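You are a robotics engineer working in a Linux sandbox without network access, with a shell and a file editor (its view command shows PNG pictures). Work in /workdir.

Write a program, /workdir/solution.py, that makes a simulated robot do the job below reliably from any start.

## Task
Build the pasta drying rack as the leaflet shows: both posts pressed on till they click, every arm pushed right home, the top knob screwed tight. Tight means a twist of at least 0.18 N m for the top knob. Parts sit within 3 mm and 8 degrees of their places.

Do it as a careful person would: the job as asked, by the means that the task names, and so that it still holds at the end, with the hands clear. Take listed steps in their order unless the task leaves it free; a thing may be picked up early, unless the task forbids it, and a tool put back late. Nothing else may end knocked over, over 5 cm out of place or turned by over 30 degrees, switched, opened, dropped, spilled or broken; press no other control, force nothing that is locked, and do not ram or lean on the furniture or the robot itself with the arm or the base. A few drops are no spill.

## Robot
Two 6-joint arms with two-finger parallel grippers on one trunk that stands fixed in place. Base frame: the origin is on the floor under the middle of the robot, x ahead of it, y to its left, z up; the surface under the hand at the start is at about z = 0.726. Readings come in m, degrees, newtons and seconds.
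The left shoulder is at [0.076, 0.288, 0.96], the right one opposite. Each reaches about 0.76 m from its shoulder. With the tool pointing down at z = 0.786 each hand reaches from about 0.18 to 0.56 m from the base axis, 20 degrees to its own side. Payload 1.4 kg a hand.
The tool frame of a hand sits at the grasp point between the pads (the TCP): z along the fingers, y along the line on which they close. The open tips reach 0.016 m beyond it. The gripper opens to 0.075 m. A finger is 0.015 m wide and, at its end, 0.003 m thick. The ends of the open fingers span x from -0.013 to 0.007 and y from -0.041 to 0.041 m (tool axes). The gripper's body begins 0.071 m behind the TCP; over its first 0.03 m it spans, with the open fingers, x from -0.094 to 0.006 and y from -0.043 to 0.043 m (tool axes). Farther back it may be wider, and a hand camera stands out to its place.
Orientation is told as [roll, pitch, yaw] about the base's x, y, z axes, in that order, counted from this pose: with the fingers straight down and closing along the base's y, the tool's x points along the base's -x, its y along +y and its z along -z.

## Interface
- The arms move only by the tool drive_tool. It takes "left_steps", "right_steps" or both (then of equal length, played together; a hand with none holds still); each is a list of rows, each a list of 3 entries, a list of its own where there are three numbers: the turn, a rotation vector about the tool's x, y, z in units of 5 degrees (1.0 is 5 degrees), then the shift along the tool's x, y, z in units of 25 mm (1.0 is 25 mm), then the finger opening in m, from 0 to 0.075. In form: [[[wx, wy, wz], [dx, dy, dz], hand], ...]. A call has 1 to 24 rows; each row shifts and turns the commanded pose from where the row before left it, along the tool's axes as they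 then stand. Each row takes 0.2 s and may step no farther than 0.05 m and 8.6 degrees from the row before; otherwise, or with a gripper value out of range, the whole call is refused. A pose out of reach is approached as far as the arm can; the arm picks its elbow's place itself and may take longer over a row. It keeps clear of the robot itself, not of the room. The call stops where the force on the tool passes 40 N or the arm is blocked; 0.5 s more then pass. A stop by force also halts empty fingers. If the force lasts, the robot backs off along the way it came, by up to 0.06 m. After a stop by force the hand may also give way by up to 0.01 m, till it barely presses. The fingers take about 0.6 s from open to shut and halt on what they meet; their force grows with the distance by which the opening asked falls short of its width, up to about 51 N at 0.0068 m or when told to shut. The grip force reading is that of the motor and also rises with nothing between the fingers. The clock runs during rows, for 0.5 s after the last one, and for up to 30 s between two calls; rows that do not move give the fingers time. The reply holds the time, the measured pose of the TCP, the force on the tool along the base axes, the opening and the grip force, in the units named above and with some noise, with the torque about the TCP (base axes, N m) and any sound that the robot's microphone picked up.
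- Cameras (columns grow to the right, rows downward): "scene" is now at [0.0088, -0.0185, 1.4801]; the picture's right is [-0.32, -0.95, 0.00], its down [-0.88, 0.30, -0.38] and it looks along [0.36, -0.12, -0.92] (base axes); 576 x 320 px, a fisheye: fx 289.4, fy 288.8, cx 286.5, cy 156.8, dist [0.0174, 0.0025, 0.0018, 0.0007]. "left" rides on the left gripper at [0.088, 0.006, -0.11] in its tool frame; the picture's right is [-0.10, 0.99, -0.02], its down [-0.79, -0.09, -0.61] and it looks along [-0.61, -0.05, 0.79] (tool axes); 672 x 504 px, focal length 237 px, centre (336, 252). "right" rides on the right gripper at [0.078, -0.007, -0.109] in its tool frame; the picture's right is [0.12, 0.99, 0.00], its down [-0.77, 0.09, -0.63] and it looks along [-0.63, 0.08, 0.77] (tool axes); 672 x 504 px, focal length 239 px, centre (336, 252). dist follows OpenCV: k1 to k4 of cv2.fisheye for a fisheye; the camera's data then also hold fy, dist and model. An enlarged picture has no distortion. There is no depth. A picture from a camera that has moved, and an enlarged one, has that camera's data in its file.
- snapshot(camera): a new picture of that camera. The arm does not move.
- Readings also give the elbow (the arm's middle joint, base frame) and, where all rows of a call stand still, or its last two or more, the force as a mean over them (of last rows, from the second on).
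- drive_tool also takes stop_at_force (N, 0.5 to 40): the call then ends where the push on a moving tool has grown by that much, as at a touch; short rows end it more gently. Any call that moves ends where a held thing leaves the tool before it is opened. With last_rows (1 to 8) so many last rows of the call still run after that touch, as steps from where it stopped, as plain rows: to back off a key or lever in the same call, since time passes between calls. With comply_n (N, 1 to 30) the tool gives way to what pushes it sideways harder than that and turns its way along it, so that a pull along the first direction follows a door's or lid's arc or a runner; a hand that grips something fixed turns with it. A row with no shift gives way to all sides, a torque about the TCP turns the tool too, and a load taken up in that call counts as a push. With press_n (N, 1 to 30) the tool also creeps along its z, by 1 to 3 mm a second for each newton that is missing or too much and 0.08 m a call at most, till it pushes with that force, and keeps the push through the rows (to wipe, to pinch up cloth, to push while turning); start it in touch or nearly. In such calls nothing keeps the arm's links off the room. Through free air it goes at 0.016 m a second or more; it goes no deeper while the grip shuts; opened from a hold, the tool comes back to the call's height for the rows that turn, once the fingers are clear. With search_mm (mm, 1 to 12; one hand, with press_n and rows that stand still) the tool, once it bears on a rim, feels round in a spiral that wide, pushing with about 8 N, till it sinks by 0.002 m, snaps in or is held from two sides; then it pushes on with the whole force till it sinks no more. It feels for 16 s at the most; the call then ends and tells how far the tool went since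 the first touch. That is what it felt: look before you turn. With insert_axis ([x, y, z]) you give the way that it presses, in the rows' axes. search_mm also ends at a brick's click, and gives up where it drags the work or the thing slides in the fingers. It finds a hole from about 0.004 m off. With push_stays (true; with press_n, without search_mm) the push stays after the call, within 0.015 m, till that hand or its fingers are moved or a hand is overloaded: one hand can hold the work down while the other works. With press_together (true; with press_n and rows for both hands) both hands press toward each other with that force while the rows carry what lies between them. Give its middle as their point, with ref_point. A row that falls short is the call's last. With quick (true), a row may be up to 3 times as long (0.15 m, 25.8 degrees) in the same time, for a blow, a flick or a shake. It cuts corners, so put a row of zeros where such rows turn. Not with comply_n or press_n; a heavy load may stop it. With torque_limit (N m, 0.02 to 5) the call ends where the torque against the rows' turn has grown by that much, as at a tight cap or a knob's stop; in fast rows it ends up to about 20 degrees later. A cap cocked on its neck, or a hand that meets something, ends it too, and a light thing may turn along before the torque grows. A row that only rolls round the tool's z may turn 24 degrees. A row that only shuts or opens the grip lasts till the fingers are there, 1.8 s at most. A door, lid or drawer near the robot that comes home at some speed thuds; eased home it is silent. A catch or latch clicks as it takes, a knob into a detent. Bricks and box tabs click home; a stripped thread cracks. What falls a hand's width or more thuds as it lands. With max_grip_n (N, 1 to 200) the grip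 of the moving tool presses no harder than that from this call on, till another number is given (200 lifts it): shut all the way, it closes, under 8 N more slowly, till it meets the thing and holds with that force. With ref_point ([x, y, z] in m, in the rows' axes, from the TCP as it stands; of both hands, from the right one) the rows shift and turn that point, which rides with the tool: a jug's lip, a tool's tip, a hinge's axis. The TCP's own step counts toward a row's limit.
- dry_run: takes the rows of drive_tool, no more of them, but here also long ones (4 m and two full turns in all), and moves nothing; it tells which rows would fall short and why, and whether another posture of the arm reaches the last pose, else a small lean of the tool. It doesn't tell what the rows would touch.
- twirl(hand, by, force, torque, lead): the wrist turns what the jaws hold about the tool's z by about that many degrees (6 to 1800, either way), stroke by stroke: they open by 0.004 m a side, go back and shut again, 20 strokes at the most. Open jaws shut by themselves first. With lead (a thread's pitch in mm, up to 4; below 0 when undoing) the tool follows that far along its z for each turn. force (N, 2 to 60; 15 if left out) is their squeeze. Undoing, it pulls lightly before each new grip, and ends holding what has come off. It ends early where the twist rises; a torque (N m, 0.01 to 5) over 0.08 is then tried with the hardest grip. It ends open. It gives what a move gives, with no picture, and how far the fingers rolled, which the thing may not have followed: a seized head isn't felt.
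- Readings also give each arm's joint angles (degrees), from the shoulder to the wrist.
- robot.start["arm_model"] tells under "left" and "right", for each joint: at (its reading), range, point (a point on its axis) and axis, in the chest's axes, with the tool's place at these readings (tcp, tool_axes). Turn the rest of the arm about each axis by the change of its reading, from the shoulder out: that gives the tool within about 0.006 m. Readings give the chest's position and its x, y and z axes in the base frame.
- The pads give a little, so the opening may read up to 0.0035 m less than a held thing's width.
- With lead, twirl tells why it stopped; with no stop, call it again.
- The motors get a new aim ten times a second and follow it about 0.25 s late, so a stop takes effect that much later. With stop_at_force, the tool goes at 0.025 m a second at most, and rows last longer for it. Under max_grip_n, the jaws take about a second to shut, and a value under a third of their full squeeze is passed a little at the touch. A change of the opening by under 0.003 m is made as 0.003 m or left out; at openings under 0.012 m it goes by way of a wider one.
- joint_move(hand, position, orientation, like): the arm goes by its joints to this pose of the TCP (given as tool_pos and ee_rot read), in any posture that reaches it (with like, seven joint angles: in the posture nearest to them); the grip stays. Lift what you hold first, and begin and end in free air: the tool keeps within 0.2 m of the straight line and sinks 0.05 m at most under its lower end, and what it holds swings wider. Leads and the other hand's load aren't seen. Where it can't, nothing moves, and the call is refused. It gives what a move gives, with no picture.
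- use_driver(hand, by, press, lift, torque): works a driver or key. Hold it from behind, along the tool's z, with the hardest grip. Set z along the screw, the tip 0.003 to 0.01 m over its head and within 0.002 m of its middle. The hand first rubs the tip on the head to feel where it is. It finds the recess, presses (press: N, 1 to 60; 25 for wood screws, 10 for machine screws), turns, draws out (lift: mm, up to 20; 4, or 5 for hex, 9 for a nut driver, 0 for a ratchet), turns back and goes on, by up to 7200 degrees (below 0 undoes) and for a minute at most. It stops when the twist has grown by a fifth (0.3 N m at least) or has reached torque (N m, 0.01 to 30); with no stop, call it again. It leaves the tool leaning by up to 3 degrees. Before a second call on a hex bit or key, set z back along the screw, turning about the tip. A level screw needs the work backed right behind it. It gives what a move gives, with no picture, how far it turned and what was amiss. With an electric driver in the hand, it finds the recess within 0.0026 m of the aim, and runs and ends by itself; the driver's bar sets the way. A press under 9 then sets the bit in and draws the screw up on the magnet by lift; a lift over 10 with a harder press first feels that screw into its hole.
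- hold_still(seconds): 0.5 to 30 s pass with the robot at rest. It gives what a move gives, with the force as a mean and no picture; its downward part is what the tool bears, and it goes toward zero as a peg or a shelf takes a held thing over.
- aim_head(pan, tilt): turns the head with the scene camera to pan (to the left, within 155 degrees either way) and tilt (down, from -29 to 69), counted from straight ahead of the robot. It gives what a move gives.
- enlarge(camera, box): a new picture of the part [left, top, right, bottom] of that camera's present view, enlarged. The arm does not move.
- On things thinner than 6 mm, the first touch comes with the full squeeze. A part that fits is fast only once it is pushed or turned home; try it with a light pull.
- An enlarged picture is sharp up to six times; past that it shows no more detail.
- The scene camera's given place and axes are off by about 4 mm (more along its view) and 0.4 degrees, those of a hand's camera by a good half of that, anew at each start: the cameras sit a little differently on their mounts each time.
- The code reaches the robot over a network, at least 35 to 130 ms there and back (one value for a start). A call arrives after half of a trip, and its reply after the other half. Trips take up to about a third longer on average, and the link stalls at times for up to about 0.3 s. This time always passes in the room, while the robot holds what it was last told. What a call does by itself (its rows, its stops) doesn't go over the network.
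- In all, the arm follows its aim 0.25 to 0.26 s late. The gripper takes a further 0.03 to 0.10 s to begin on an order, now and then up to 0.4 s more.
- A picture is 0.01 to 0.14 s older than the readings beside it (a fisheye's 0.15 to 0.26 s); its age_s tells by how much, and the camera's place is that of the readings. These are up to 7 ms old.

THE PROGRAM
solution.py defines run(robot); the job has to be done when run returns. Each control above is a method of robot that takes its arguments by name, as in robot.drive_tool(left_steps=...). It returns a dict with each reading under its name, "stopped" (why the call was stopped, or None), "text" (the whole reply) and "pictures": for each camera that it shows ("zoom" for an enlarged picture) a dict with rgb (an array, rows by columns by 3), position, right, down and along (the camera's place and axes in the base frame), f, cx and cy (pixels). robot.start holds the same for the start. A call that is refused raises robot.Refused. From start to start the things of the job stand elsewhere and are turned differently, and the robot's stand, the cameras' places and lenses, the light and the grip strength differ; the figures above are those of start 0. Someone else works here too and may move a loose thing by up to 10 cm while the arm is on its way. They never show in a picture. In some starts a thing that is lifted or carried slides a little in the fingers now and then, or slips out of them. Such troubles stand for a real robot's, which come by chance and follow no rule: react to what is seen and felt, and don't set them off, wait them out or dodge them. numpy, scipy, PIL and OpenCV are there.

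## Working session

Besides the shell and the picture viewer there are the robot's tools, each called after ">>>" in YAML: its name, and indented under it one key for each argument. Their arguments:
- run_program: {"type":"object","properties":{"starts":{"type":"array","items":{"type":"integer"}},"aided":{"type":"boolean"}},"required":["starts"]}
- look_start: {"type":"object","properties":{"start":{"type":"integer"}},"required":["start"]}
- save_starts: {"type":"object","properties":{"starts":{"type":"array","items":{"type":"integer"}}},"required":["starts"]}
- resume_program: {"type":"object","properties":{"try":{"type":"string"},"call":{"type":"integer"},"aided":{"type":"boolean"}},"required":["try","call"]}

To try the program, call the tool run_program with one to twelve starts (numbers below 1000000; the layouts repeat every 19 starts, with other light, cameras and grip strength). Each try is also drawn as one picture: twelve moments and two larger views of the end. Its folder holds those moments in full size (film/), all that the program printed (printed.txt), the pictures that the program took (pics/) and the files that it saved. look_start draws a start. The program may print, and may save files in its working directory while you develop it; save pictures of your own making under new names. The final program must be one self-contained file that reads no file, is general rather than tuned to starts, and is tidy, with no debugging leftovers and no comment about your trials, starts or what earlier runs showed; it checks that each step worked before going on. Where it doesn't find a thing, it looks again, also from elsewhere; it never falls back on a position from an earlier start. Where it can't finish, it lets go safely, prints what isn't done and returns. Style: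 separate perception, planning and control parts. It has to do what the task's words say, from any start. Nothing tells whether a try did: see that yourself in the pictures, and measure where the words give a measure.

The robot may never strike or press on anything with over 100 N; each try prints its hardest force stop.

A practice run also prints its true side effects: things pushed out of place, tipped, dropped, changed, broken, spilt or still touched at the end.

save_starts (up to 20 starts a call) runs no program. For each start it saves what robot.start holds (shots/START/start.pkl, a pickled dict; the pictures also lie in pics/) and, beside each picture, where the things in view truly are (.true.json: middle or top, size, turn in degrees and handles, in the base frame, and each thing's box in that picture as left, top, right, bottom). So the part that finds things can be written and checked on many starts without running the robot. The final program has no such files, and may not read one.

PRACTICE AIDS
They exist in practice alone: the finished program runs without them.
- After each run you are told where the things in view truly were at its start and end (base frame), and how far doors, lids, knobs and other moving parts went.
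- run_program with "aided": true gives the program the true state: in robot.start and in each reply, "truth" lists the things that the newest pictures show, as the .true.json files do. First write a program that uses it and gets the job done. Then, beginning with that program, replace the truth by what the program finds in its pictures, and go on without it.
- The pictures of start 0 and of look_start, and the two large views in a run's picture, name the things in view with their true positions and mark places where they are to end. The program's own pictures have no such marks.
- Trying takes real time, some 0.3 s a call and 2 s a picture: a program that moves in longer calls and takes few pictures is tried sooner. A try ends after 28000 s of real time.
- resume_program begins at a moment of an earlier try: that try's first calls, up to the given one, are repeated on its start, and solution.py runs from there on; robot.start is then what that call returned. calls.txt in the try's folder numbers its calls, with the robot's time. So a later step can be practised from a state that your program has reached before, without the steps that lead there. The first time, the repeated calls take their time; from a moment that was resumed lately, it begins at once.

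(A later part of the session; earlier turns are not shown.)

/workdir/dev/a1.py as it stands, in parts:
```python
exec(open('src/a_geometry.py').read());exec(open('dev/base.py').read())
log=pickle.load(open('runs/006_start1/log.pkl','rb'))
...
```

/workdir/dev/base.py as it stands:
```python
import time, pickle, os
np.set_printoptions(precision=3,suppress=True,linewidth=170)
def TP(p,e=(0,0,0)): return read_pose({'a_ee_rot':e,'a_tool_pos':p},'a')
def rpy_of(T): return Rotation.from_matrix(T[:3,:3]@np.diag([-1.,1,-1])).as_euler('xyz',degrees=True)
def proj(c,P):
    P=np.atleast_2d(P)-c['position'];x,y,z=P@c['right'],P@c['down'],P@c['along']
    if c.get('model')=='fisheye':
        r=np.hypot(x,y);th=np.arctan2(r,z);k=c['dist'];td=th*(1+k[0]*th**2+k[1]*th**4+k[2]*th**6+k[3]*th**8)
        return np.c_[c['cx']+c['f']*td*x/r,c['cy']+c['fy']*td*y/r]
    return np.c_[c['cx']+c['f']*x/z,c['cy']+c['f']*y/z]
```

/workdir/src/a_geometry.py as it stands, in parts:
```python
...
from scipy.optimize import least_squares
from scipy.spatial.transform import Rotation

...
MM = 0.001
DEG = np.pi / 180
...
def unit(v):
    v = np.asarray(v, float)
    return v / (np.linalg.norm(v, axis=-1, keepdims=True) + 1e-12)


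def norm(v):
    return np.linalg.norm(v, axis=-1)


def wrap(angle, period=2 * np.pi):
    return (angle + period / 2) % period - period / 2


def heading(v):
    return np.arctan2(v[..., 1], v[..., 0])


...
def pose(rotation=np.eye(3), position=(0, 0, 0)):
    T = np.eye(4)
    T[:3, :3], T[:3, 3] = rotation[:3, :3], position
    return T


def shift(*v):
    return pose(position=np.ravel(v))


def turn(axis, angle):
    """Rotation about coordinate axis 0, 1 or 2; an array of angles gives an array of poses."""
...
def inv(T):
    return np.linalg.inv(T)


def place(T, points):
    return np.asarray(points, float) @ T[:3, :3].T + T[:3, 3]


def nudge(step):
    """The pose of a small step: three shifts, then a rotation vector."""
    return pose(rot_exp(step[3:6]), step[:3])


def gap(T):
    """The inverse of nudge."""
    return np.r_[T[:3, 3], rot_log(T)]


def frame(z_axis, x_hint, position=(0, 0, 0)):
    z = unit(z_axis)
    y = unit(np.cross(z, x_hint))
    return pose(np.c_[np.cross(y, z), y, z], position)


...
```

View /workdir/view/a.png

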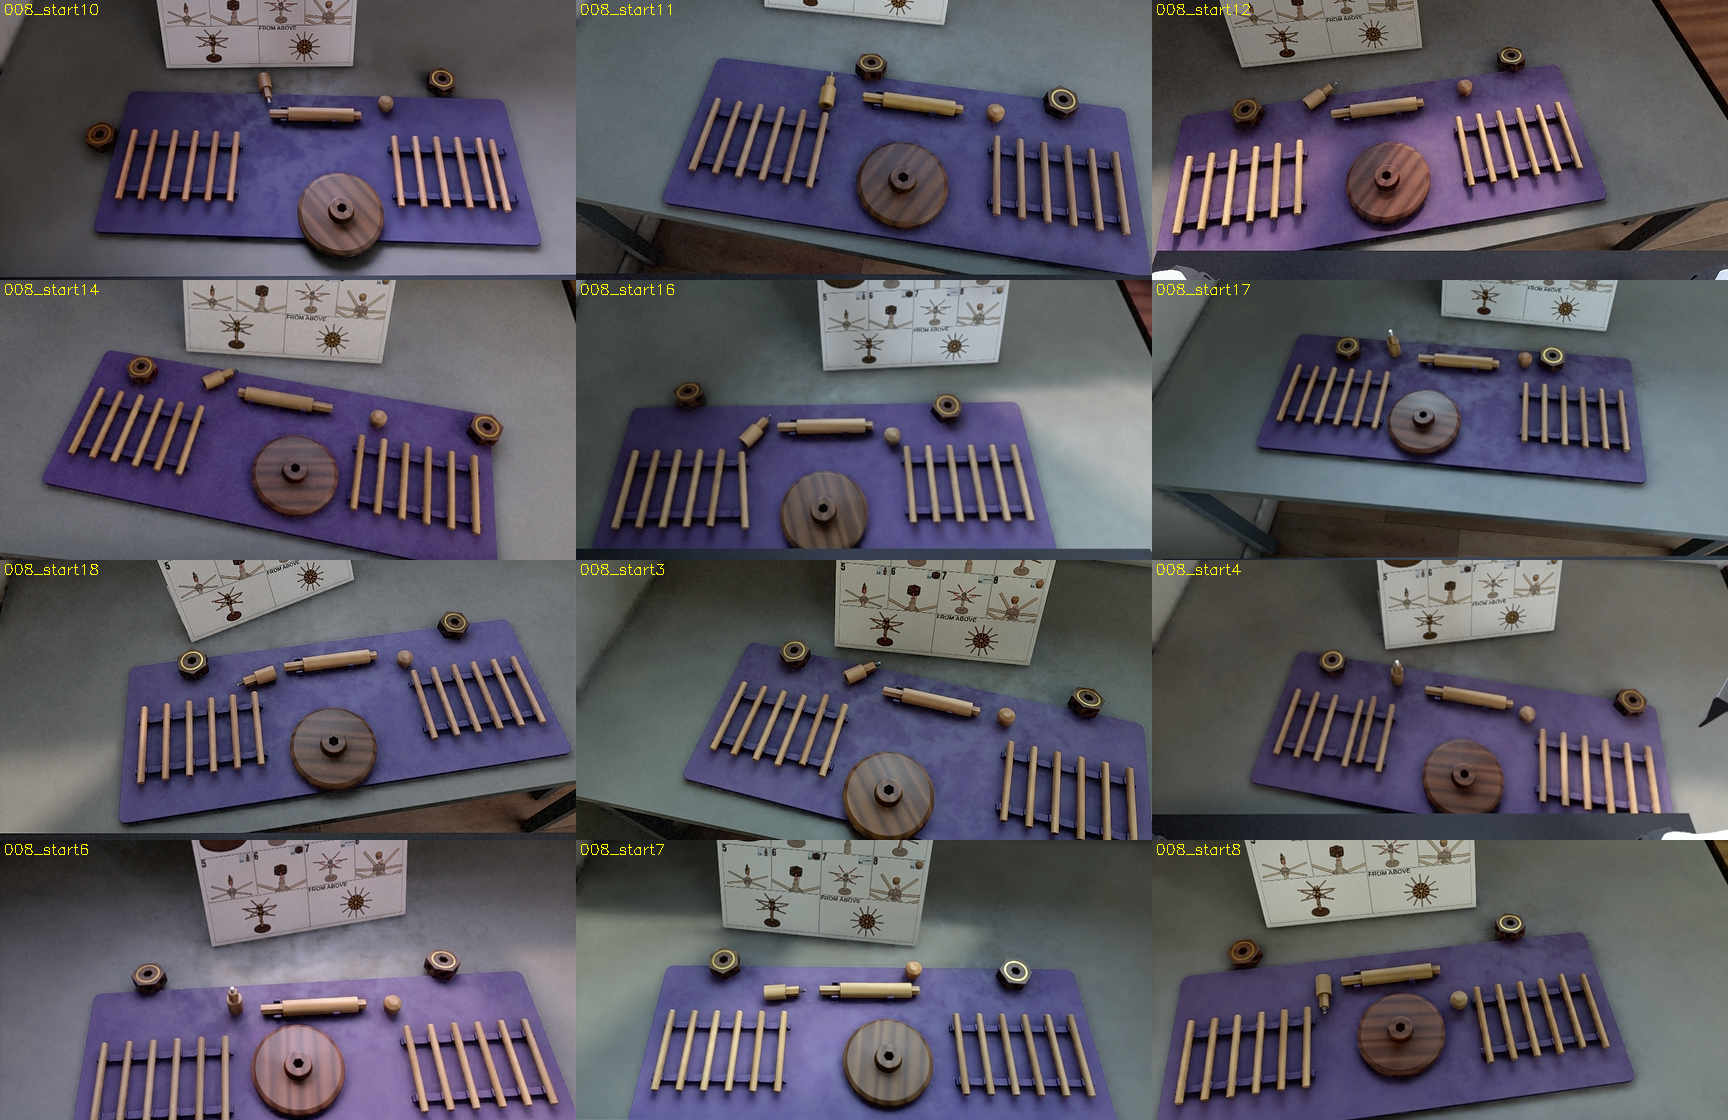

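```bash
cd /workdir
cat > src/b_shapes.py <<'E'
# ======================================================================================
# Models: the shapes of the kit's parts and of the hands
# ======================================================================================


class Shape:
    """A rigid body as convex pieces (which hide things) and the edges that a camera can see on it.

    An edge sample is a row of: point, tangent, the normals of its two faces, weight as a crease.
    """

    def __init__(self, pale=False):
        self.pale = pale
        self.pieces, self.cones = [], []
        self.edges = np.zeros((0, 13))
        self.corners = np.zeros((0, 3))

    def add_piece(self, corners):
        planes = ConvexHull(corners).equations
        self.pieces.append(planes[np.unique(planes.round(5) + 0.0, axis=0, return_index=True)[1]])
        self.corners = np.r_[self.corners, corners]

    def add_edges(self, points, tangents, first, second, weight):
        columns = np.broadcast_arrays(points, unit(tangents), unit(first), unit(second))
        self.edges = np.r_[self.edges, np.c_[np.hstack(columns), np.full(len(points), weight)]]

    def add_line(self, a, b, first, second, weight, spacing=1.5 * MM):
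        count = max(2, int(norm(b - a) / spacing))
        self.add_edges(a + np.outer((np.arange(count) + 0.5) / count, b - a), b - a, first, second, weight)

    @staticmethod
    def ring(radius, phase=None):
        """Points and outward normals of a circle, or of a hexagon with a flat that faces the angle phase."""
        count = 6 * int(np.clip(radius / (1.5 * MM), 3, 16))
        angle = (np.arange(count) + 0.5) * 2 * np.pi / count - np.pi / 6
        flat = angle if phase is None else angle - wrap(angle, np.pi / 3)
        outward = lambda a: turn(2, a + (phase or 0))[:, :3, 0]
        return outward(angle) * (radius / np.cos(angle - flat))[:, None], outward(flat)

    def add_mark(self, T, radius, phase=None, weight=1.0):
        """The rim of a hole or an inlay in the face whose normal is the z axis of T."""
        points, outward = self.ring(radius, phase)
        self.add_edges(place(T, points), np.cross(Z, outward) @ T[:3, :3].T, T[:3, 2], T[:3, 2], weight)

    def add_turned(self, profile, phase=None, ends=(True, True)):
        """A round or six-sided solid about z. The profile lists (z, radius, weight as a crease)."""
        slopes = [(0, -1)] + [(b[0] - a[0], a[1] - b[1]) for a, b in zip(profile, profile[1:])] + [(0, 1)]
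        for i, (z, radius, weight) in enumerate(profile):
            if (i > 0 or ends[0]) and (i < len(profile) - 1 or ends[1]):
                points, outward = self.ring(radius, phase)
                below, above = (outward * s[0] + Z * s[1] for s in slopes[i:i + 2])
                self.add_edges(points + z * Z, np.cross(Z, outward), below, above, weight)
        sides = 16 if phase is None else 6
        spokes = turn(2, (np.arange(sides) + 0.5) * 2 * np.pi / sides + (phase or 0))[:, :3, 0]
        if phase is not None:
            spokes = spokes / np.cos(np.pi / 6)
        for (z0, r0, _), (z1, r1, _) in zip(profile, profile[1:]):
            low, high = spokes * r0 + z0 * Z, spokes * r1 + z1 * Z
            if z1 - z0 > 1.3 * MM:
                self.add_piece(np.r_[low, high])
                if phase is None:
                    self.cones.append((z0, r0, z1, r1))
                else:
                    for k in range(6):
                        self.add_line(low[k], high[k], spokes[k] + spokes[k - 1], spokes[k] + spokes[(k + 1) % 6], 1.0)

    def outline(self, eye):
        """Edge samples that face the eye: points, tangents, outward normals (0 on a crease) and weights."""
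        points, tangents, first, second = (self.edges[:, i:i + 3] for i in (0, 3, 6, 9))
        sight = unit(eye - points)
        a, b = (first * sight).sum(1), (second * sight).sum(1)
        contour = (a > 0) != (b > 0)
        weight = np.where(contour, 1.0, self.edges[:, 12] * (np.minimum(a, b) > 0.12))
        rows = [np.c_[points, tangents, (first + second) * contour[:, None], weight][weight > 0]]
        for z0, r0, z1, r1 in self.cones:
            cosine = (r0 + (r1 - r0) * (eye[2] - z0) / (z1 - z0)) / (norm(eye[:2]) + 1e-9)
            if abs(cosine) < 1:
                count = int(np.clip((z1 - z0) / (1.5 * MM), 1, 50))
                t = (np.arange(count)[:, None] + 0.5) / count
                for out in turn(2, heading(eye) + np.arccos(cosine) * np.array([-1, 1]))[:, :3, 0]:
                    along = out * (r1 - r0) + Z * (z1 - z0)
                    rows.append(np.c_[out * r0 + Z * z0 + t * along, np.tile(np.r_[unit(along), out, 1], (count, 1))])
        rows = np.vstack(rows)
        return rows[:, 0:3], rows[:, 3:6], rows[:, 6:9], rows[:, 9]

    def hides(self, eye, points, margin):
        """Which points lie behind or within this body when it is grown by the margin."""
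        hidden = np.zeros(len(points), bool)
        for planes in self.pieces:
            at_eye = planes[:, :3] @ eye + planes[:, 3] - margin
            if at_eye.max() < 0:
                continue
            slope = (points - eye) @ planes[:, :3].T + 1e-12
            t = -at_eye / slope
            enter = np.where(slope < 0, t, 0).max(1)
            hidden |= enter < np.where(slope > 0, t, 1).min(1).clip(max=1)
        return hidden


E
cat > src/d_vision.py <<'E'
# ======================================================================================
# Perception: fitting the edges of modelled bodies to pictures
# ======================================================================================


class Node:
    """A frame in a tree of poses. sigma tells how unsure its pose is, along and about its own axes."""

    def __init__(self, local, parent=None, shape=None, sigma=None):
        self.local, self.parent, self.shape, self.sigma = local, parent, shape, sigma

    @property
    def world(self):
        return self.local if self.parent is None else self.parent.world @ self.local

    def chain(self):
        return [self] + (self.parent.chain() if self.parent else [])


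def spread(mm, degrees):
    return np.r_[np.broadcast_to(mm, 3) * MM, np.broadcast_to(degrees, 3) * DEG]


class Picture:
    """An undistorted picture with its camera."""

    def __init__(self, data, camera):
        self.rgb, self.camera = data["rgb"], camera
        self.f, self.centre = data["f"], np.array([data["cx"], data["cy"]]) - 0.5
        self.size = np.array(self.rgb.shape[1::-1])
        self._levels = {}

    def project(self, points):
        local = place(inv(self.camera.world), points)
        return self.f * local[..., :2] / np.maximum(local[..., 2:], 1e-4) + self.centre

    def rays(self, pixels):
        plane = (np.asarray(pixels, float) - self.centre) / self.f
        return unit(np.concatenate([plane, np.ones_like(plane[..., :1])], -1) @ self.camera.world[:3, :3].T)

    def at_height(self, pixels, z):
        eye, rays = self.camera.world[:3, 3], self.rays(pixels)
        return eye + rays * (z - eye[2]) / rays[..., 2:]

    def shows(self, pixels, border=3):
        return ((pixels > border) & (pixels < self.size - border)).all(-1)

    def level(self, blur):
        """Blurred brightness and two colour differences, logarithmic so that shade doesn't matter."""
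        if blur not in self._levels:
            r, g, b = cv2.split(np.log(cv2.GaussianBlur(self.rgb.astype(np.float32), (0, 0), 0.6) + 25))
            self._levels[blur] = cv2.GaussianBlur(cv2.merge([(r + g + b) / 3, r - b, g - (r + b) / 2]), (0, 0), blur)
        return self._levels[blur]

    def sample(self, blur, pixels):
        maps = np.asarray(pixels, np.float32).reshape(len(pixels), -1, 2)
        values = cv2.remap(self.level(blur), maps, None, cv2.INTER_LINEAR, borderMode=cv2.BORDER_REPLICATE)
        return values.reshape(np.shape(pixels)[:-1] + (3,))


class Trace:
    """The edge samples of one body that one picture should show."""

    def __init__(self, picture, body, blockers, most=260):
        self.picture, self.body = picture, body
        eye, T = picture.camera.world[:3, 3], body.world
        points, tangents, outward, weight = body.shape.outline(place(inv(T), eye))
        world = place(T, points)
        keep = np.flatnonzero(picture.shows(picture.project(world)))
        for other in blockers:
            if len(keep):
                back = inv(other.world)
                margin = getattr(other.shape, "blur", -0.3 * MM) if other is not body else -0.3 * MM
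                keep = keep[~other.shape.hides(place(back, eye), place(back, world[keep]), margin)]
        if len(keep) > most:
            keep = keep[np.linspace(0, len(keep) - 1, most).astype(int)]
        self.points, self.weight = points[keep], weight[keep]
        self.pixels = self.project()
        along = unit(picture.project(place(T, self.points + 1e-4 * tangents[keep])) - self.pixels)
        outside = picture.project(place(T, self.points + 1e-4 * outward[keep])) - self.pixels
        self.normal = along[:, ::-1] * (1, -1)
        self.normal[(self.normal * outside).sum(1) < 0] *= -1
        self.contour = norm(outward[keep]) > 0
        self.per_mm = picture.f * MM / np.median(norm(world[keep] - eye)) if len(keep) else 1.0

    def __len__(self):
        return len(self.points)

    def project(self):
        return self.picture.project(place(self.body.world, self.points))

    def strength(self, before, after, inside):
        """How much a step of colour looks like this body's edge, from 0 to 1."""
        step = np.square(after - before).sum(-1)
        value = 0.6 * step / (step + 0.035 ** 2) + 0.4 * step / (step + 0.2 ** 2)
        if self.body.shape.pale:
            value = value * np.clip((inside[..., 1] - 0.02) / 0.15, 0.15, 1)
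        return value

    def shift_scores(self, shifts, stride):
        """The summed edge strength under the samples for each shift of them all in the picture."""
        blur = 1.0 if stride < 2 else 2.0 if stride < 4 else 3.5
        some = slice(None, None, 1 + len(self) // 130)
        at, normal = self.pixels[some, None] + shifts, self.normal[some, None] * 1.5 * blur
        before, after = self.picture.sample(blur, at - normal), self.picture.sample(blur, at + normal)
        return self.weight[some] @ self.strength(before, after, before) * some.step

    def search(self, reach, offset=(0, 0)):
        """Finds the strongest few edges along each sample's normal, within reach pixels."""
        blur = 0.8 if reach < 9 else 1.4
        steps = np.arange(-int(reach) - 4, int(reach) + 5)
        self.anchor = self.pixels + offset
        line = self.anchor[:, None] + self.normal[:, None] * steps[:, None]
        side = self.normal[:, None, ::-1] * (1, -1) * min(2.0, 0.5 * self.per_mm)
        colour = sum(self.picture.sample(blur, line + k * side) for k in (-1, 0, 1)) / 3
        slope = norm(colour[:, 4:-2] - colour[:, 2:-4])
        left, middle, right = slope[:, :-2], slope[:, 1:-1], slope[:, 2:]
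        wide = norm(colour[:, 8:] - colour[:, :-8]) / 4
        value = self.strength(colour[:, 2:-6], colour[:, 6:-2], colour[:, 1:-7])
        value *= (middle >= left) & (middle > right) & self.picture.shows(line[:, 4:-4])
        value *= np.clip(2 * (middle / (wide + 1e-6) - 1), 0.1, 1)
        exact = steps[4:-4] + 0.5 * (left - right) / np.minimum(left - 2 * middle + right, -1e-9)
        best = np.argsort(-value, 1)[:, :4]
        self.values = np.take_along_axis(value, best, 1)
        self.offsets = np.where(self.values > 0, np.take_along_axis(exact, best, 1), 0)

    def match(self, tolerance, at=None):
        """For each sample: how far off the likeliest edge lies, in pixels, and how far it is to be trusted."""
        now = ((self.project() - self.anchor) * self.normal).sum(1, keepdims=True)
        trust = self.values / (1 + ((self.offsets - (now if at is None else at)) / tolerance) ** 2) ** 2
        pick = trust.argmax(1)[:, None]
        return np.take_along_axis(self.offsets - now, pick, 1)[:, 0], np.take_along_axis(trust, pick, 1)[:, 0]

    def jacobian(self, free):
        """How the samples move along their normals when the free nodes are nudged."""
        camera, points = self.picture.camera.world, place(self.body.world, self.points)
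        local = place(inv(camera), points)
        slope = np.c_[self.normal, -(self.normal * local[:, :2]).sum(1) / local[:, 2]]
        slope = (slope * self.picture.f / local[:, 2:]) @ camera[:3, :3].T
        J = np.zeros((len(self), 6 * len(free)))
        for i, node in enumerate(free):
            sign = (node in self.body.chain()) - (node in self.picture.camera.chain())
            if sign:
                T = node.world
                J[:, 6 * i:6 * i + 6] = sign * np.c_[slope @ T[:3, :3], np.cross(points - T[:3, 3], slope) @ T[:3, :3]]
        return J


class Fit:
    """Moves every node that has a sigma until the bodies' edges lie on the edges in the pictures."""

    def __init__(self, pictures, bodies, blockers=(), free=None):
        self.pictures, self.bodies = pictures, bodies
        self.blockers = list(dict.fromkeys([*bodies, *blockers]))
        nodes = [n for end in [*bodies, *(p.camera for p in pictures)] for n in end.chain()]
        free = free or {n: n.sigma for n in nodes if n.sigma is not None}
        self.free = [n for n in free if n in nodes]
        self.priors = [n.local for n in self.free]
        self.stiffness = np.concatenate([free[n] for n in self.free]) ** -2.0
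        self.information = np.diag(self.stiffness)
        self.traces = []

    def _trace(self):
        traces = (Trace(p, b, self.blockers) for p in self.pictures for b in self.bodies)
        self.traces = [t for t in traces if len(t) > 3]

    def _mover(self, trace):
        """The nearest free node that moves this body in its picture."""
        body, camera = trace.body.chain(), trace.picture.camera.chain()
        return next((n for n in body + camera if n in self.free and (n in body) != (n in camera)), None)

    def _capture(self):
        """Slides each group of bodies over each picture, as far as the priors allow, to where it fits best."""
        groups = {}
        for trace in self.traces:
            groups.setdefault((trace.picture, self._mover(trace)), []).append(trace)
        for traces in groups.values():
            unsure = np.concatenate([np.square(t.jacobian(self.free)) @ (1 / self.stiffness) for t in traces])
            sigma = np.sqrt(np.percentile(unsure, 80)) + 0.5
            stride = float(np.clip(0.9 * traces[0].per_mm, max(1.5, sigma / 8), max(6, sigma / 8)))
            axis = np.arange(-np.ceil(2.5 * sigma / stride), np.ceil(2.5 * sigma / stride) + 1) * stride
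            shifts = np.stack(np.meshgrid(axis, axis), -1).reshape(-1, 2)
            shifts = shifts[norm(shifts) <= axis[-1]]
            score = sum(t.shift_scores(shifts, stride) for t in traces) / sum(t.weight.sum() for t in traces)
            best = shifts[np.argmax(score - 0.012 * np.square(norm(shifts) / sigma))]
            for trace in traces:
                trace.search(np.clip(4 * trace.per_mm, 5, 24), best)

    def strain(self):
        return np.concatenate([gap(inv(prior) @ n.local) for prior, n in zip(self.priors, self.free)])

    def _step(self, tolerance_mm, at=None):
        self.information = np.diag(self.stiffness)
        pull = -self.stiffness * self.strain()
        for trace in self.traces:
            tolerance = np.hypot(tolerance_mm * trace.per_mm, 1.2)
            miss, trust = trace.match(tolerance, at)
            J = trace.jacobian(self.free)
            weighted = J.T * (trust * trace.weight / tolerance ** 2)
            self.information += weighted @ J
            pull += weighted @ miss
        for node, step in zip(self.free, np.linalg.solve(self.information, pull).reshape(-1, 6)):
            node.local = node.local @ nudge(step)

    def run(self, capture=True, tolerances=(1.5, 0.7, 0.3)):
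        if capture:
            self._trace()
            self._capture()
            for at in (0, None, None):
                self._step(2.5, at)
        for tolerance in tolerances:
            self._trace()
            for trace in self.traces:
                trace.search(np.clip(2.5 * tolerance * trace.per_mm, 3, 20))
            for _ in range(4):
                self._step(tolerance)
        return self

    def support(self, bodies=None, picture=None):
        """The share of the expected edges that was found, and how many samples were expected."""
        found = total = 0.0
        for trace in self.traces:
            if (bodies is None or trace.body in bodies) and picture in (None, trace.picture):
                trust = trace.match(np.hypot(0.5 * trace.per_mm, 2.0))[1]
                found += np.minimum(trust / 0.5, 1) @ trace.weight
                total += trace.weight.sum()
        return found / max(total, 1), total

    def doubt(self, a, b, point):
        """The largest standard deviation of a point of body a as seen from body b."""
        J = np.zeros((3, 6 * len(self.free)))
        for i, node in enumerate(self.free):
            T, sign = node.world, (node in a.chain()) - (b is not None and node in b.chain())
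            J[:, 6 * i:6 * i + 6] = sign * np.c_[T[:3, :3], np.cross(T[:3, :3].T, point - T[:3, 3]).T]
        return np.sqrt(np.linalg.eigvalsh(J @ np.linalg.solve(self.information, J.T))[-1])


E
sed -i 's/^from scipy.spatial.transform import Rotation/from scipy.spatial import ConvexHull\nfrom scipy.spatial.transform import Rotation/' src/a_geometry.py
cat >> dev/base.py <<'E'
def campose(c): return pose(Rotation.from_matrix(np.c_[c['right'],c['down'],c['along']]).as_matrix(),c['position'])
def draw(fit,pic,gamma=0.65,up=1):
    im=(255*(pic.rgb[:,:,::-1]/255.)**gamma).astype(np.uint8).copy()
    if up!=1: im=cv2.resize(im,None,fx=up,fy=up,interpolation=cv2.INTER_CUBIC)
    for t in fit.traces:
        if t.picture is pic:
            tr=t.match(np.hypot(0.5*t.per_mm,2.0))[1] if hasattr(t,'values') else np.ones(len(t))
            for p,w in zip(t.project(),tr):
                cv2.circle(im,tuple(int(round(x*8)) for x in np.clip((p+0.5)*up-0.5,-5000,5000)),7,(0,255,0) if w>0.25 else (0,0,255),-1,cv2.LINE_AA,3)
    return im
def sheet(ims,cols,name='/workdir/view/a.png',sc=1):
    ims=[cv2.resize(a,None,fx=sc,fy=sc,interpolation=cv2.INTER_AREA) for a in ims]
    H=max(a.shape[0] for a in ims);W=max(a.shape[1] for a in ims)
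    o=np.zeros((H*((len(ims)+cols-1)//cols),W*cols,3),np.uint8)
    for k,a in enumerate(ims): o[k//cols*H:k//cols*H+a.shape[0],k%cols*W:k%cols*W+a.shape[1]]=a
    cv2.imwrite(name,o)
def truth(s):
    import json
    th={}
    for c in ['scene','left','right']:
        for t in json.load(open(f'/workdir/shots/{s%19}/pics/000_{c}.true.json'))['things']: th[(t['name'],tuple(t['centre']))]=t
    return list(th.values())
def loadpic(path):
    import json
    c={k:(np.array(v) if isinstance(v,list) else v) for k,v in json.load(open(path+'.json')).items()}
    c['rgb']=cv2.imread(path+'.png')[:,:,::-1].copy();return c
E
cat > dev/ortho.py <<'E'
for f in ('src/a_geometry.py','src/b_shapes.py','src/d_vision.py','dev/base.py'): exec(open(f).read())
def ortho(c,centre,yaw,w,h,k=8):
    u,v=np.meshgrid((np.arange(w*k)+.5)/k-w/2,(np.arange(h*k)+.5)/k-h/2)
    P=place(shift(centre)@turn(2,yaw*DEG),np.stack([-v,-u,0*u],-1).reshape(-1,3)*MM)
    m=(proj(c,P)-0.5).reshape(h*k,w*k,2).astype(np.float32)
    im=cv2.remap(c['rgb'][:,:,::-1].copy(),m,None,cv2.INTER_CUBIC);im=(255*(im/255.)**0.6).astype(np.uint8)
    for x in range(-w//2//10*10+10,w//2,10):
        X_=int((x+w/2)*k);cv2.line(im,(X_,0),(X_,8),(0,255,255));cv2.putText(im,str(x),(X_-10,20),0,0.35,(0,255,255))
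    return im
if __name__=='__main__':
    a=loadpic('runs/004_start1/pics/065_zoom');b=loadpic('runs/004_start1/pics/066_zoom')
    A=ortho(a,[0.468,-0.198,0.756],-16.5,200,40);B=ortho(b,[0.468,-0.198,0.756],-16.5,200,40)
    A[:,800:]=B[:,800:]
    p=Picture(a,Node(campose(a))).at_height([190,180],0.756);print(p)
    k=Picture(b,Node(campose(b))).at_height([352,262],0.76);print(k)
    sheet([A,np.hstack([ortho(a,p,3,100,40),ortho(b,k,-30,50,40),ortho(a,[0.348,-0.105,0.775],73,50,40)])],1)
E
python3 dev/ortho.py
```

```text
[ 0.522 -0.07   0.756]
[ 0.446 -0.312  0.76 ]
```

View /workdir/view/a.png

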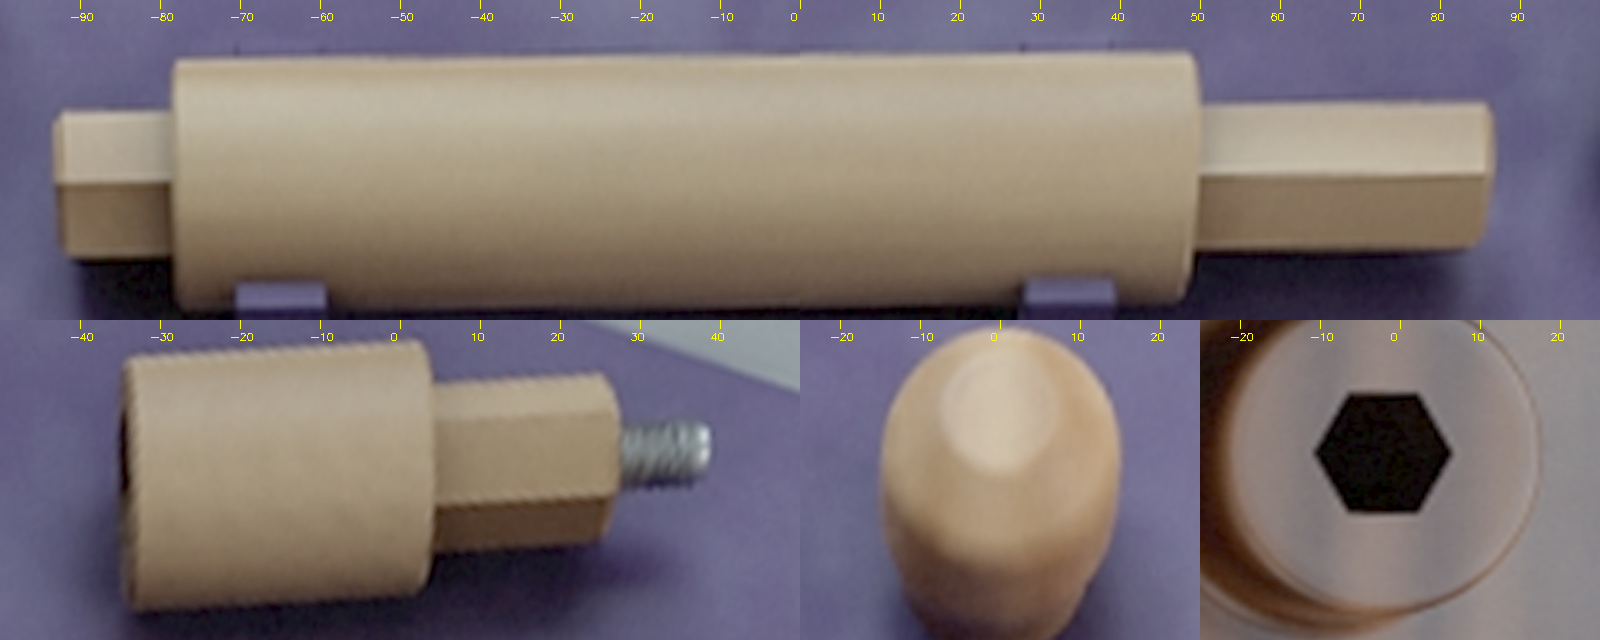

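```bash
cd /workdir; cat > dev/parts0.py <<'E'
for f in ('src/a_geometry.py','src/b_shapes.py','src/d_vision.py','dev/base.py'): exec(open(f).read())
D=dict(R=13,ch=0.8,hx=7,hc=1.0,l0=15,l1=143,s0=37,s1=60.5,s2=72,sr=3,sock=7.4,
  hubh=24,hub=26.25,hch=0.8,ri=17,ro=20,bore=7.4,hz=14,hr=5.8,
  k0=11,kz1=6,kz2=12,k1=15,kz3=21,kz4=27,k4=11,kz5=30,k5=7,
  fz=12,fz2=17,fr=69,b0=22,b1=20,fh=32,fs=7.4,ar=5.5,ac=0.8)
def parts(s,D):
    g=type('o',(),D);P={}
    def pr(*rows): return [(z*s*MM,r*s*MM,w) for z,r,w in rows]
    m=s*MM
    a=P['long']=Shape(True)
    a.add_turned(pr((0,g.hx-g.hc,.5),(g.hc,g.hx,.5),(g.l0,g.hx,0)),0,(True,False))
    a.add_turned(pr((g.l0,g.R-g.ch,.5),(g.l0+g.ch,g.R,.5),(g.l1-g.ch,g.R,.5),(g.l1,g.R-g.ch,.5)))
    a.add_turned(pr((g.l1,g.hx,0),(180-g.hc,g.hx,.5),(180,g.hx-g.hc,.5)),0,(False,True))
    a=P['short']=Shape(True)
    a.add_turned(pr((0,g.R-g.ch,.5),(g.ch,g.R,.5),(g.s0-g.ch,g.R,.5),(g.s0,g.R-g.ch,.5)))
    a.add_turned(pr((g.s0,g.hx,0),(g.s1-g.hc,g.hx,.5),(g.s1,g.hx-g.hc,.5)),np.pi/6,(False,True))
    a.add_turned(pr((g.s1,g.sr,0),(g.s2,g.sr,0)),None,(False,True))
    a.add_mark(turn(0,np.pi),g.sock*m,0)
    a=P['hub']=Shape()
    a.add_turned(pr((0,g.hub-g.hch,.5),(g.hch,g.hub,.5),(g.hubh-g.hch,g.hub,.5),(g.hubh,g.hub-g.hch,.5)),0)
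    for r,ph in((g.ri,None),(g.ro,None),(g.bore,0)): a.add_mark(shift(0,0,g.hubh*m),r*m,ph)
    for k in range(6): a.add_mark(turn(2,k*np.pi/3)@shift(g.hub*m,0,g.hz*m)@turn(1,np.pi/2),g.hr*m)
    a=P['knob']=Shape(True)
    a.add_turned(pr((0,g.k0,.5),(g.kz1,g.k0,0),(g.kz2,g.k1,0),(g.kz3,g.k1,0),(g.kz4,g.k4,0),(g.kz5,g.k5,0)))
    a=P['foot']=Shape()
    a.add_turned(pr((0,75,0),(g.fz,75,.3),(g.fz2,g.fr,1)))
    a.add_turned(pr((g.fz2,g.b0,0),(g.fh-1,g.b1,.5),(g.fh,g.b1-1,.5)),None,(False,True))
    a.add_mark(shift(0,0,g.fh*m),g.fs*m,0)
    a=P['arm']=Shape(True)
    a.add_turned(pr((0,g.ar-g.ac,.3),(g.ac,g.ar,.3),(140.6-g.ac,g.ar,.3),(140.6,g.ar-g.ac,.3)))
    return P
def score(f):
    return sum(t.match(np.hypot(0.15*t.per_mm,1.2))[1]@t.weight for t in f.traces)/max(1,sum(t.weight.sum() for t in f.traces))
def fitone(c,shape,Ts,sig):
    p=Picture(c,Node(campose(c)));best=None
    for T in Ts:
        b=Node(T,None,shape,sig);f=Fit([p],[b]).run();f=Fit([p],[b]).run(False)
        if best is None or score(f)>score(best): best=f
    return best
E
cat > dev/f1.py <<'E'
exec(open('dev/parts0.py').read())
s=0.995;P=parts(s,D)
def at(c,uv,d): p=Picture(c,Node(campose(c)));return c['position']+p.rays(uv)*d
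J=[]
c=loadpic('runs/005_start1/pics/004_zoom');J.append(('hub',c,[shift(at(c,[330,240],d))@turn(2,-17*DEG)@turn(1,10*DEG)@turn(2,a*DEG)@shift(0,0,-.012) for a in range(0,60,15) for d in (.15,.165,.18)]))
c=loadpic('runs/004_start1/pics/066_zoom');J.append(('hub',c,[shift(0.53,-0.269,0.751)@turn(2,-17*DEG)@turn(1,10*DEG)@turn(2,a*DEG)@shift(0,0,-.012) for a in range(0,60,15)]))
J.append(('knob',c,[shift(0.446,-0.312,0.743)]))
c=loadpic('runs/005_start1/pics/012_zoom');J.append(('short',c,[frame([0.03,-1,0],Z,at(c,[370,275],d))@turn(2,a*DEG)@shift(0,0,-.034) for a in range(0,60,15) for d in (.16,.175,.19)]))
J.append(('long',c,[frame([-0.28,-.96,0],Z,at(c,[265,115],d))@turn(2,a*DEG) for a in range(0,60,15) for d in (.14,.155,.17)]))
c=loadpic('runs/005_start1/pics/028_zoom');J.append(('short',c,[frame([0.03,-1,0],Z,at(c,[280,212],d))@turn(2,a*DEG) for a in range(0,60,15) for d in (.13,.145,.16)]))
c=loadpic('runs/005_start1/pics/008_zoom');J.append(('knob',c,[shift(at(c,[262,255],d))@shift(0,0,-.015) for d in (.115,.125,.135,.145)]))
c=loadpic('runs/004_start1/pics/067_zoom');J.append(('foot',c,[shift(0.348,-0.105,0.743)@turn(2,73*DEG)]))
c=loadpic('runs/005_start1/pics/003_right');J.append(('long',c,[frame([-0.28,-.96,0],Z,[0.468,-0.198,0.756])@turn(2,a*DEG)@shift(0,0,-.09) for a in range(0,60,15)]))
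t=time.time()
F=[fitone(c,P[n],Ts,spread(5,5) if c['f']<1500 else spread([5,5,.1],[2,2,5] if n=='hub' else [.1,.1,5])) for n,c,Ts in J];print(time.time()-t,sum(len(j[2]) for j in J),[round(score(f),2) for f in F])
own=dict(hub='hubh hch ri ro bore hz hr',knob='k0 kz1 kz2 kz3 kz4 k4 kz5 k5',short='s0 s1 s2 hx hc ch sock',long='l0 l1',foot='fz fz2 fr b0 b1 fs')
for step in (1,0.5,0.25,0.1):
  for n,keys in own.items():
    idx=[i for i,j in enumerate(J) if j[0]==n]
    def ev(D):
        sh=parts(s,D)[n];fs=[Fit(F[i].pictures,[Node(F[i].bodies[0].local,None,sh,F[i].bodies[0].sigma)]).run(False,(0.5,0.2)) for i in idx]
        return sum(map(score,fs)),fs
    cur,_=ev(D)
    for k in keys.split():
        for sg in (1,-1):
            while True:
                D2=dict(D);D2[k]=round(D[k]+sg*step,2)
                if D2[k]<0.2 or (k in('ch','hc','hch') and D2[k]>1.3):break
                v,fs=ev(D2)
                if v<=cur+0.001:break
                cur=v;D=D2
                for i,f in zip(idx,fs):F[i]=f
print(D,[round(score(f),2) for f in F])
sheet([draw(f,f.pictures[0]) for f in F],3,sc=0.85)
E
python3 dev/f1.py
```

```text
1.668818473815918 62 [np.float64(0.52), np.float64(0.58), np.float64(0.62), np.float64(0.51), np.float64(0.68), np.float64(0.64), np.float64(0.41), np.float64(0.32), np.float64(0.6)]
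{'R': 13, 'ch': 0.95, 'hx': 7.5, 'hc': 1.1, 'l0': 14.65, 'l1': 142, 's0': 37, 's1': 60.25, 's2': 70.5, 'sr': 3, 'sock': 7.5, 'hubh': 24.4, 'hub': 26.25, 'hch': 0.8, 'ri': 17.5, 'ro': 20.75, 'bore': 7.4, 'hz': 14.35, 'hr': 6.0, 'k0': 12.1, 'kz1': 6.75, 'kz2': 11, 'k1': 15, 'kz3': 21, 'kz4': 27, 'k4': 10.25, 'kz5': 30, 'k5': 5, 'fz': 7.75, 'fz2': 20, 'fr': 69.25, 'b0': 22.15, 'b1': 20.5, 'fh': 32, 'fs': 7.4, 'ar': 5.5, 'ac': 0.8} [np.float64(0.7), np.float64(0.76), np.float64(0.79), np.float64(0.71), np.float64(0.78), np.float64(0.65), np.float64(0.51), np.float64(0.48), np.float64(0.64)]
```

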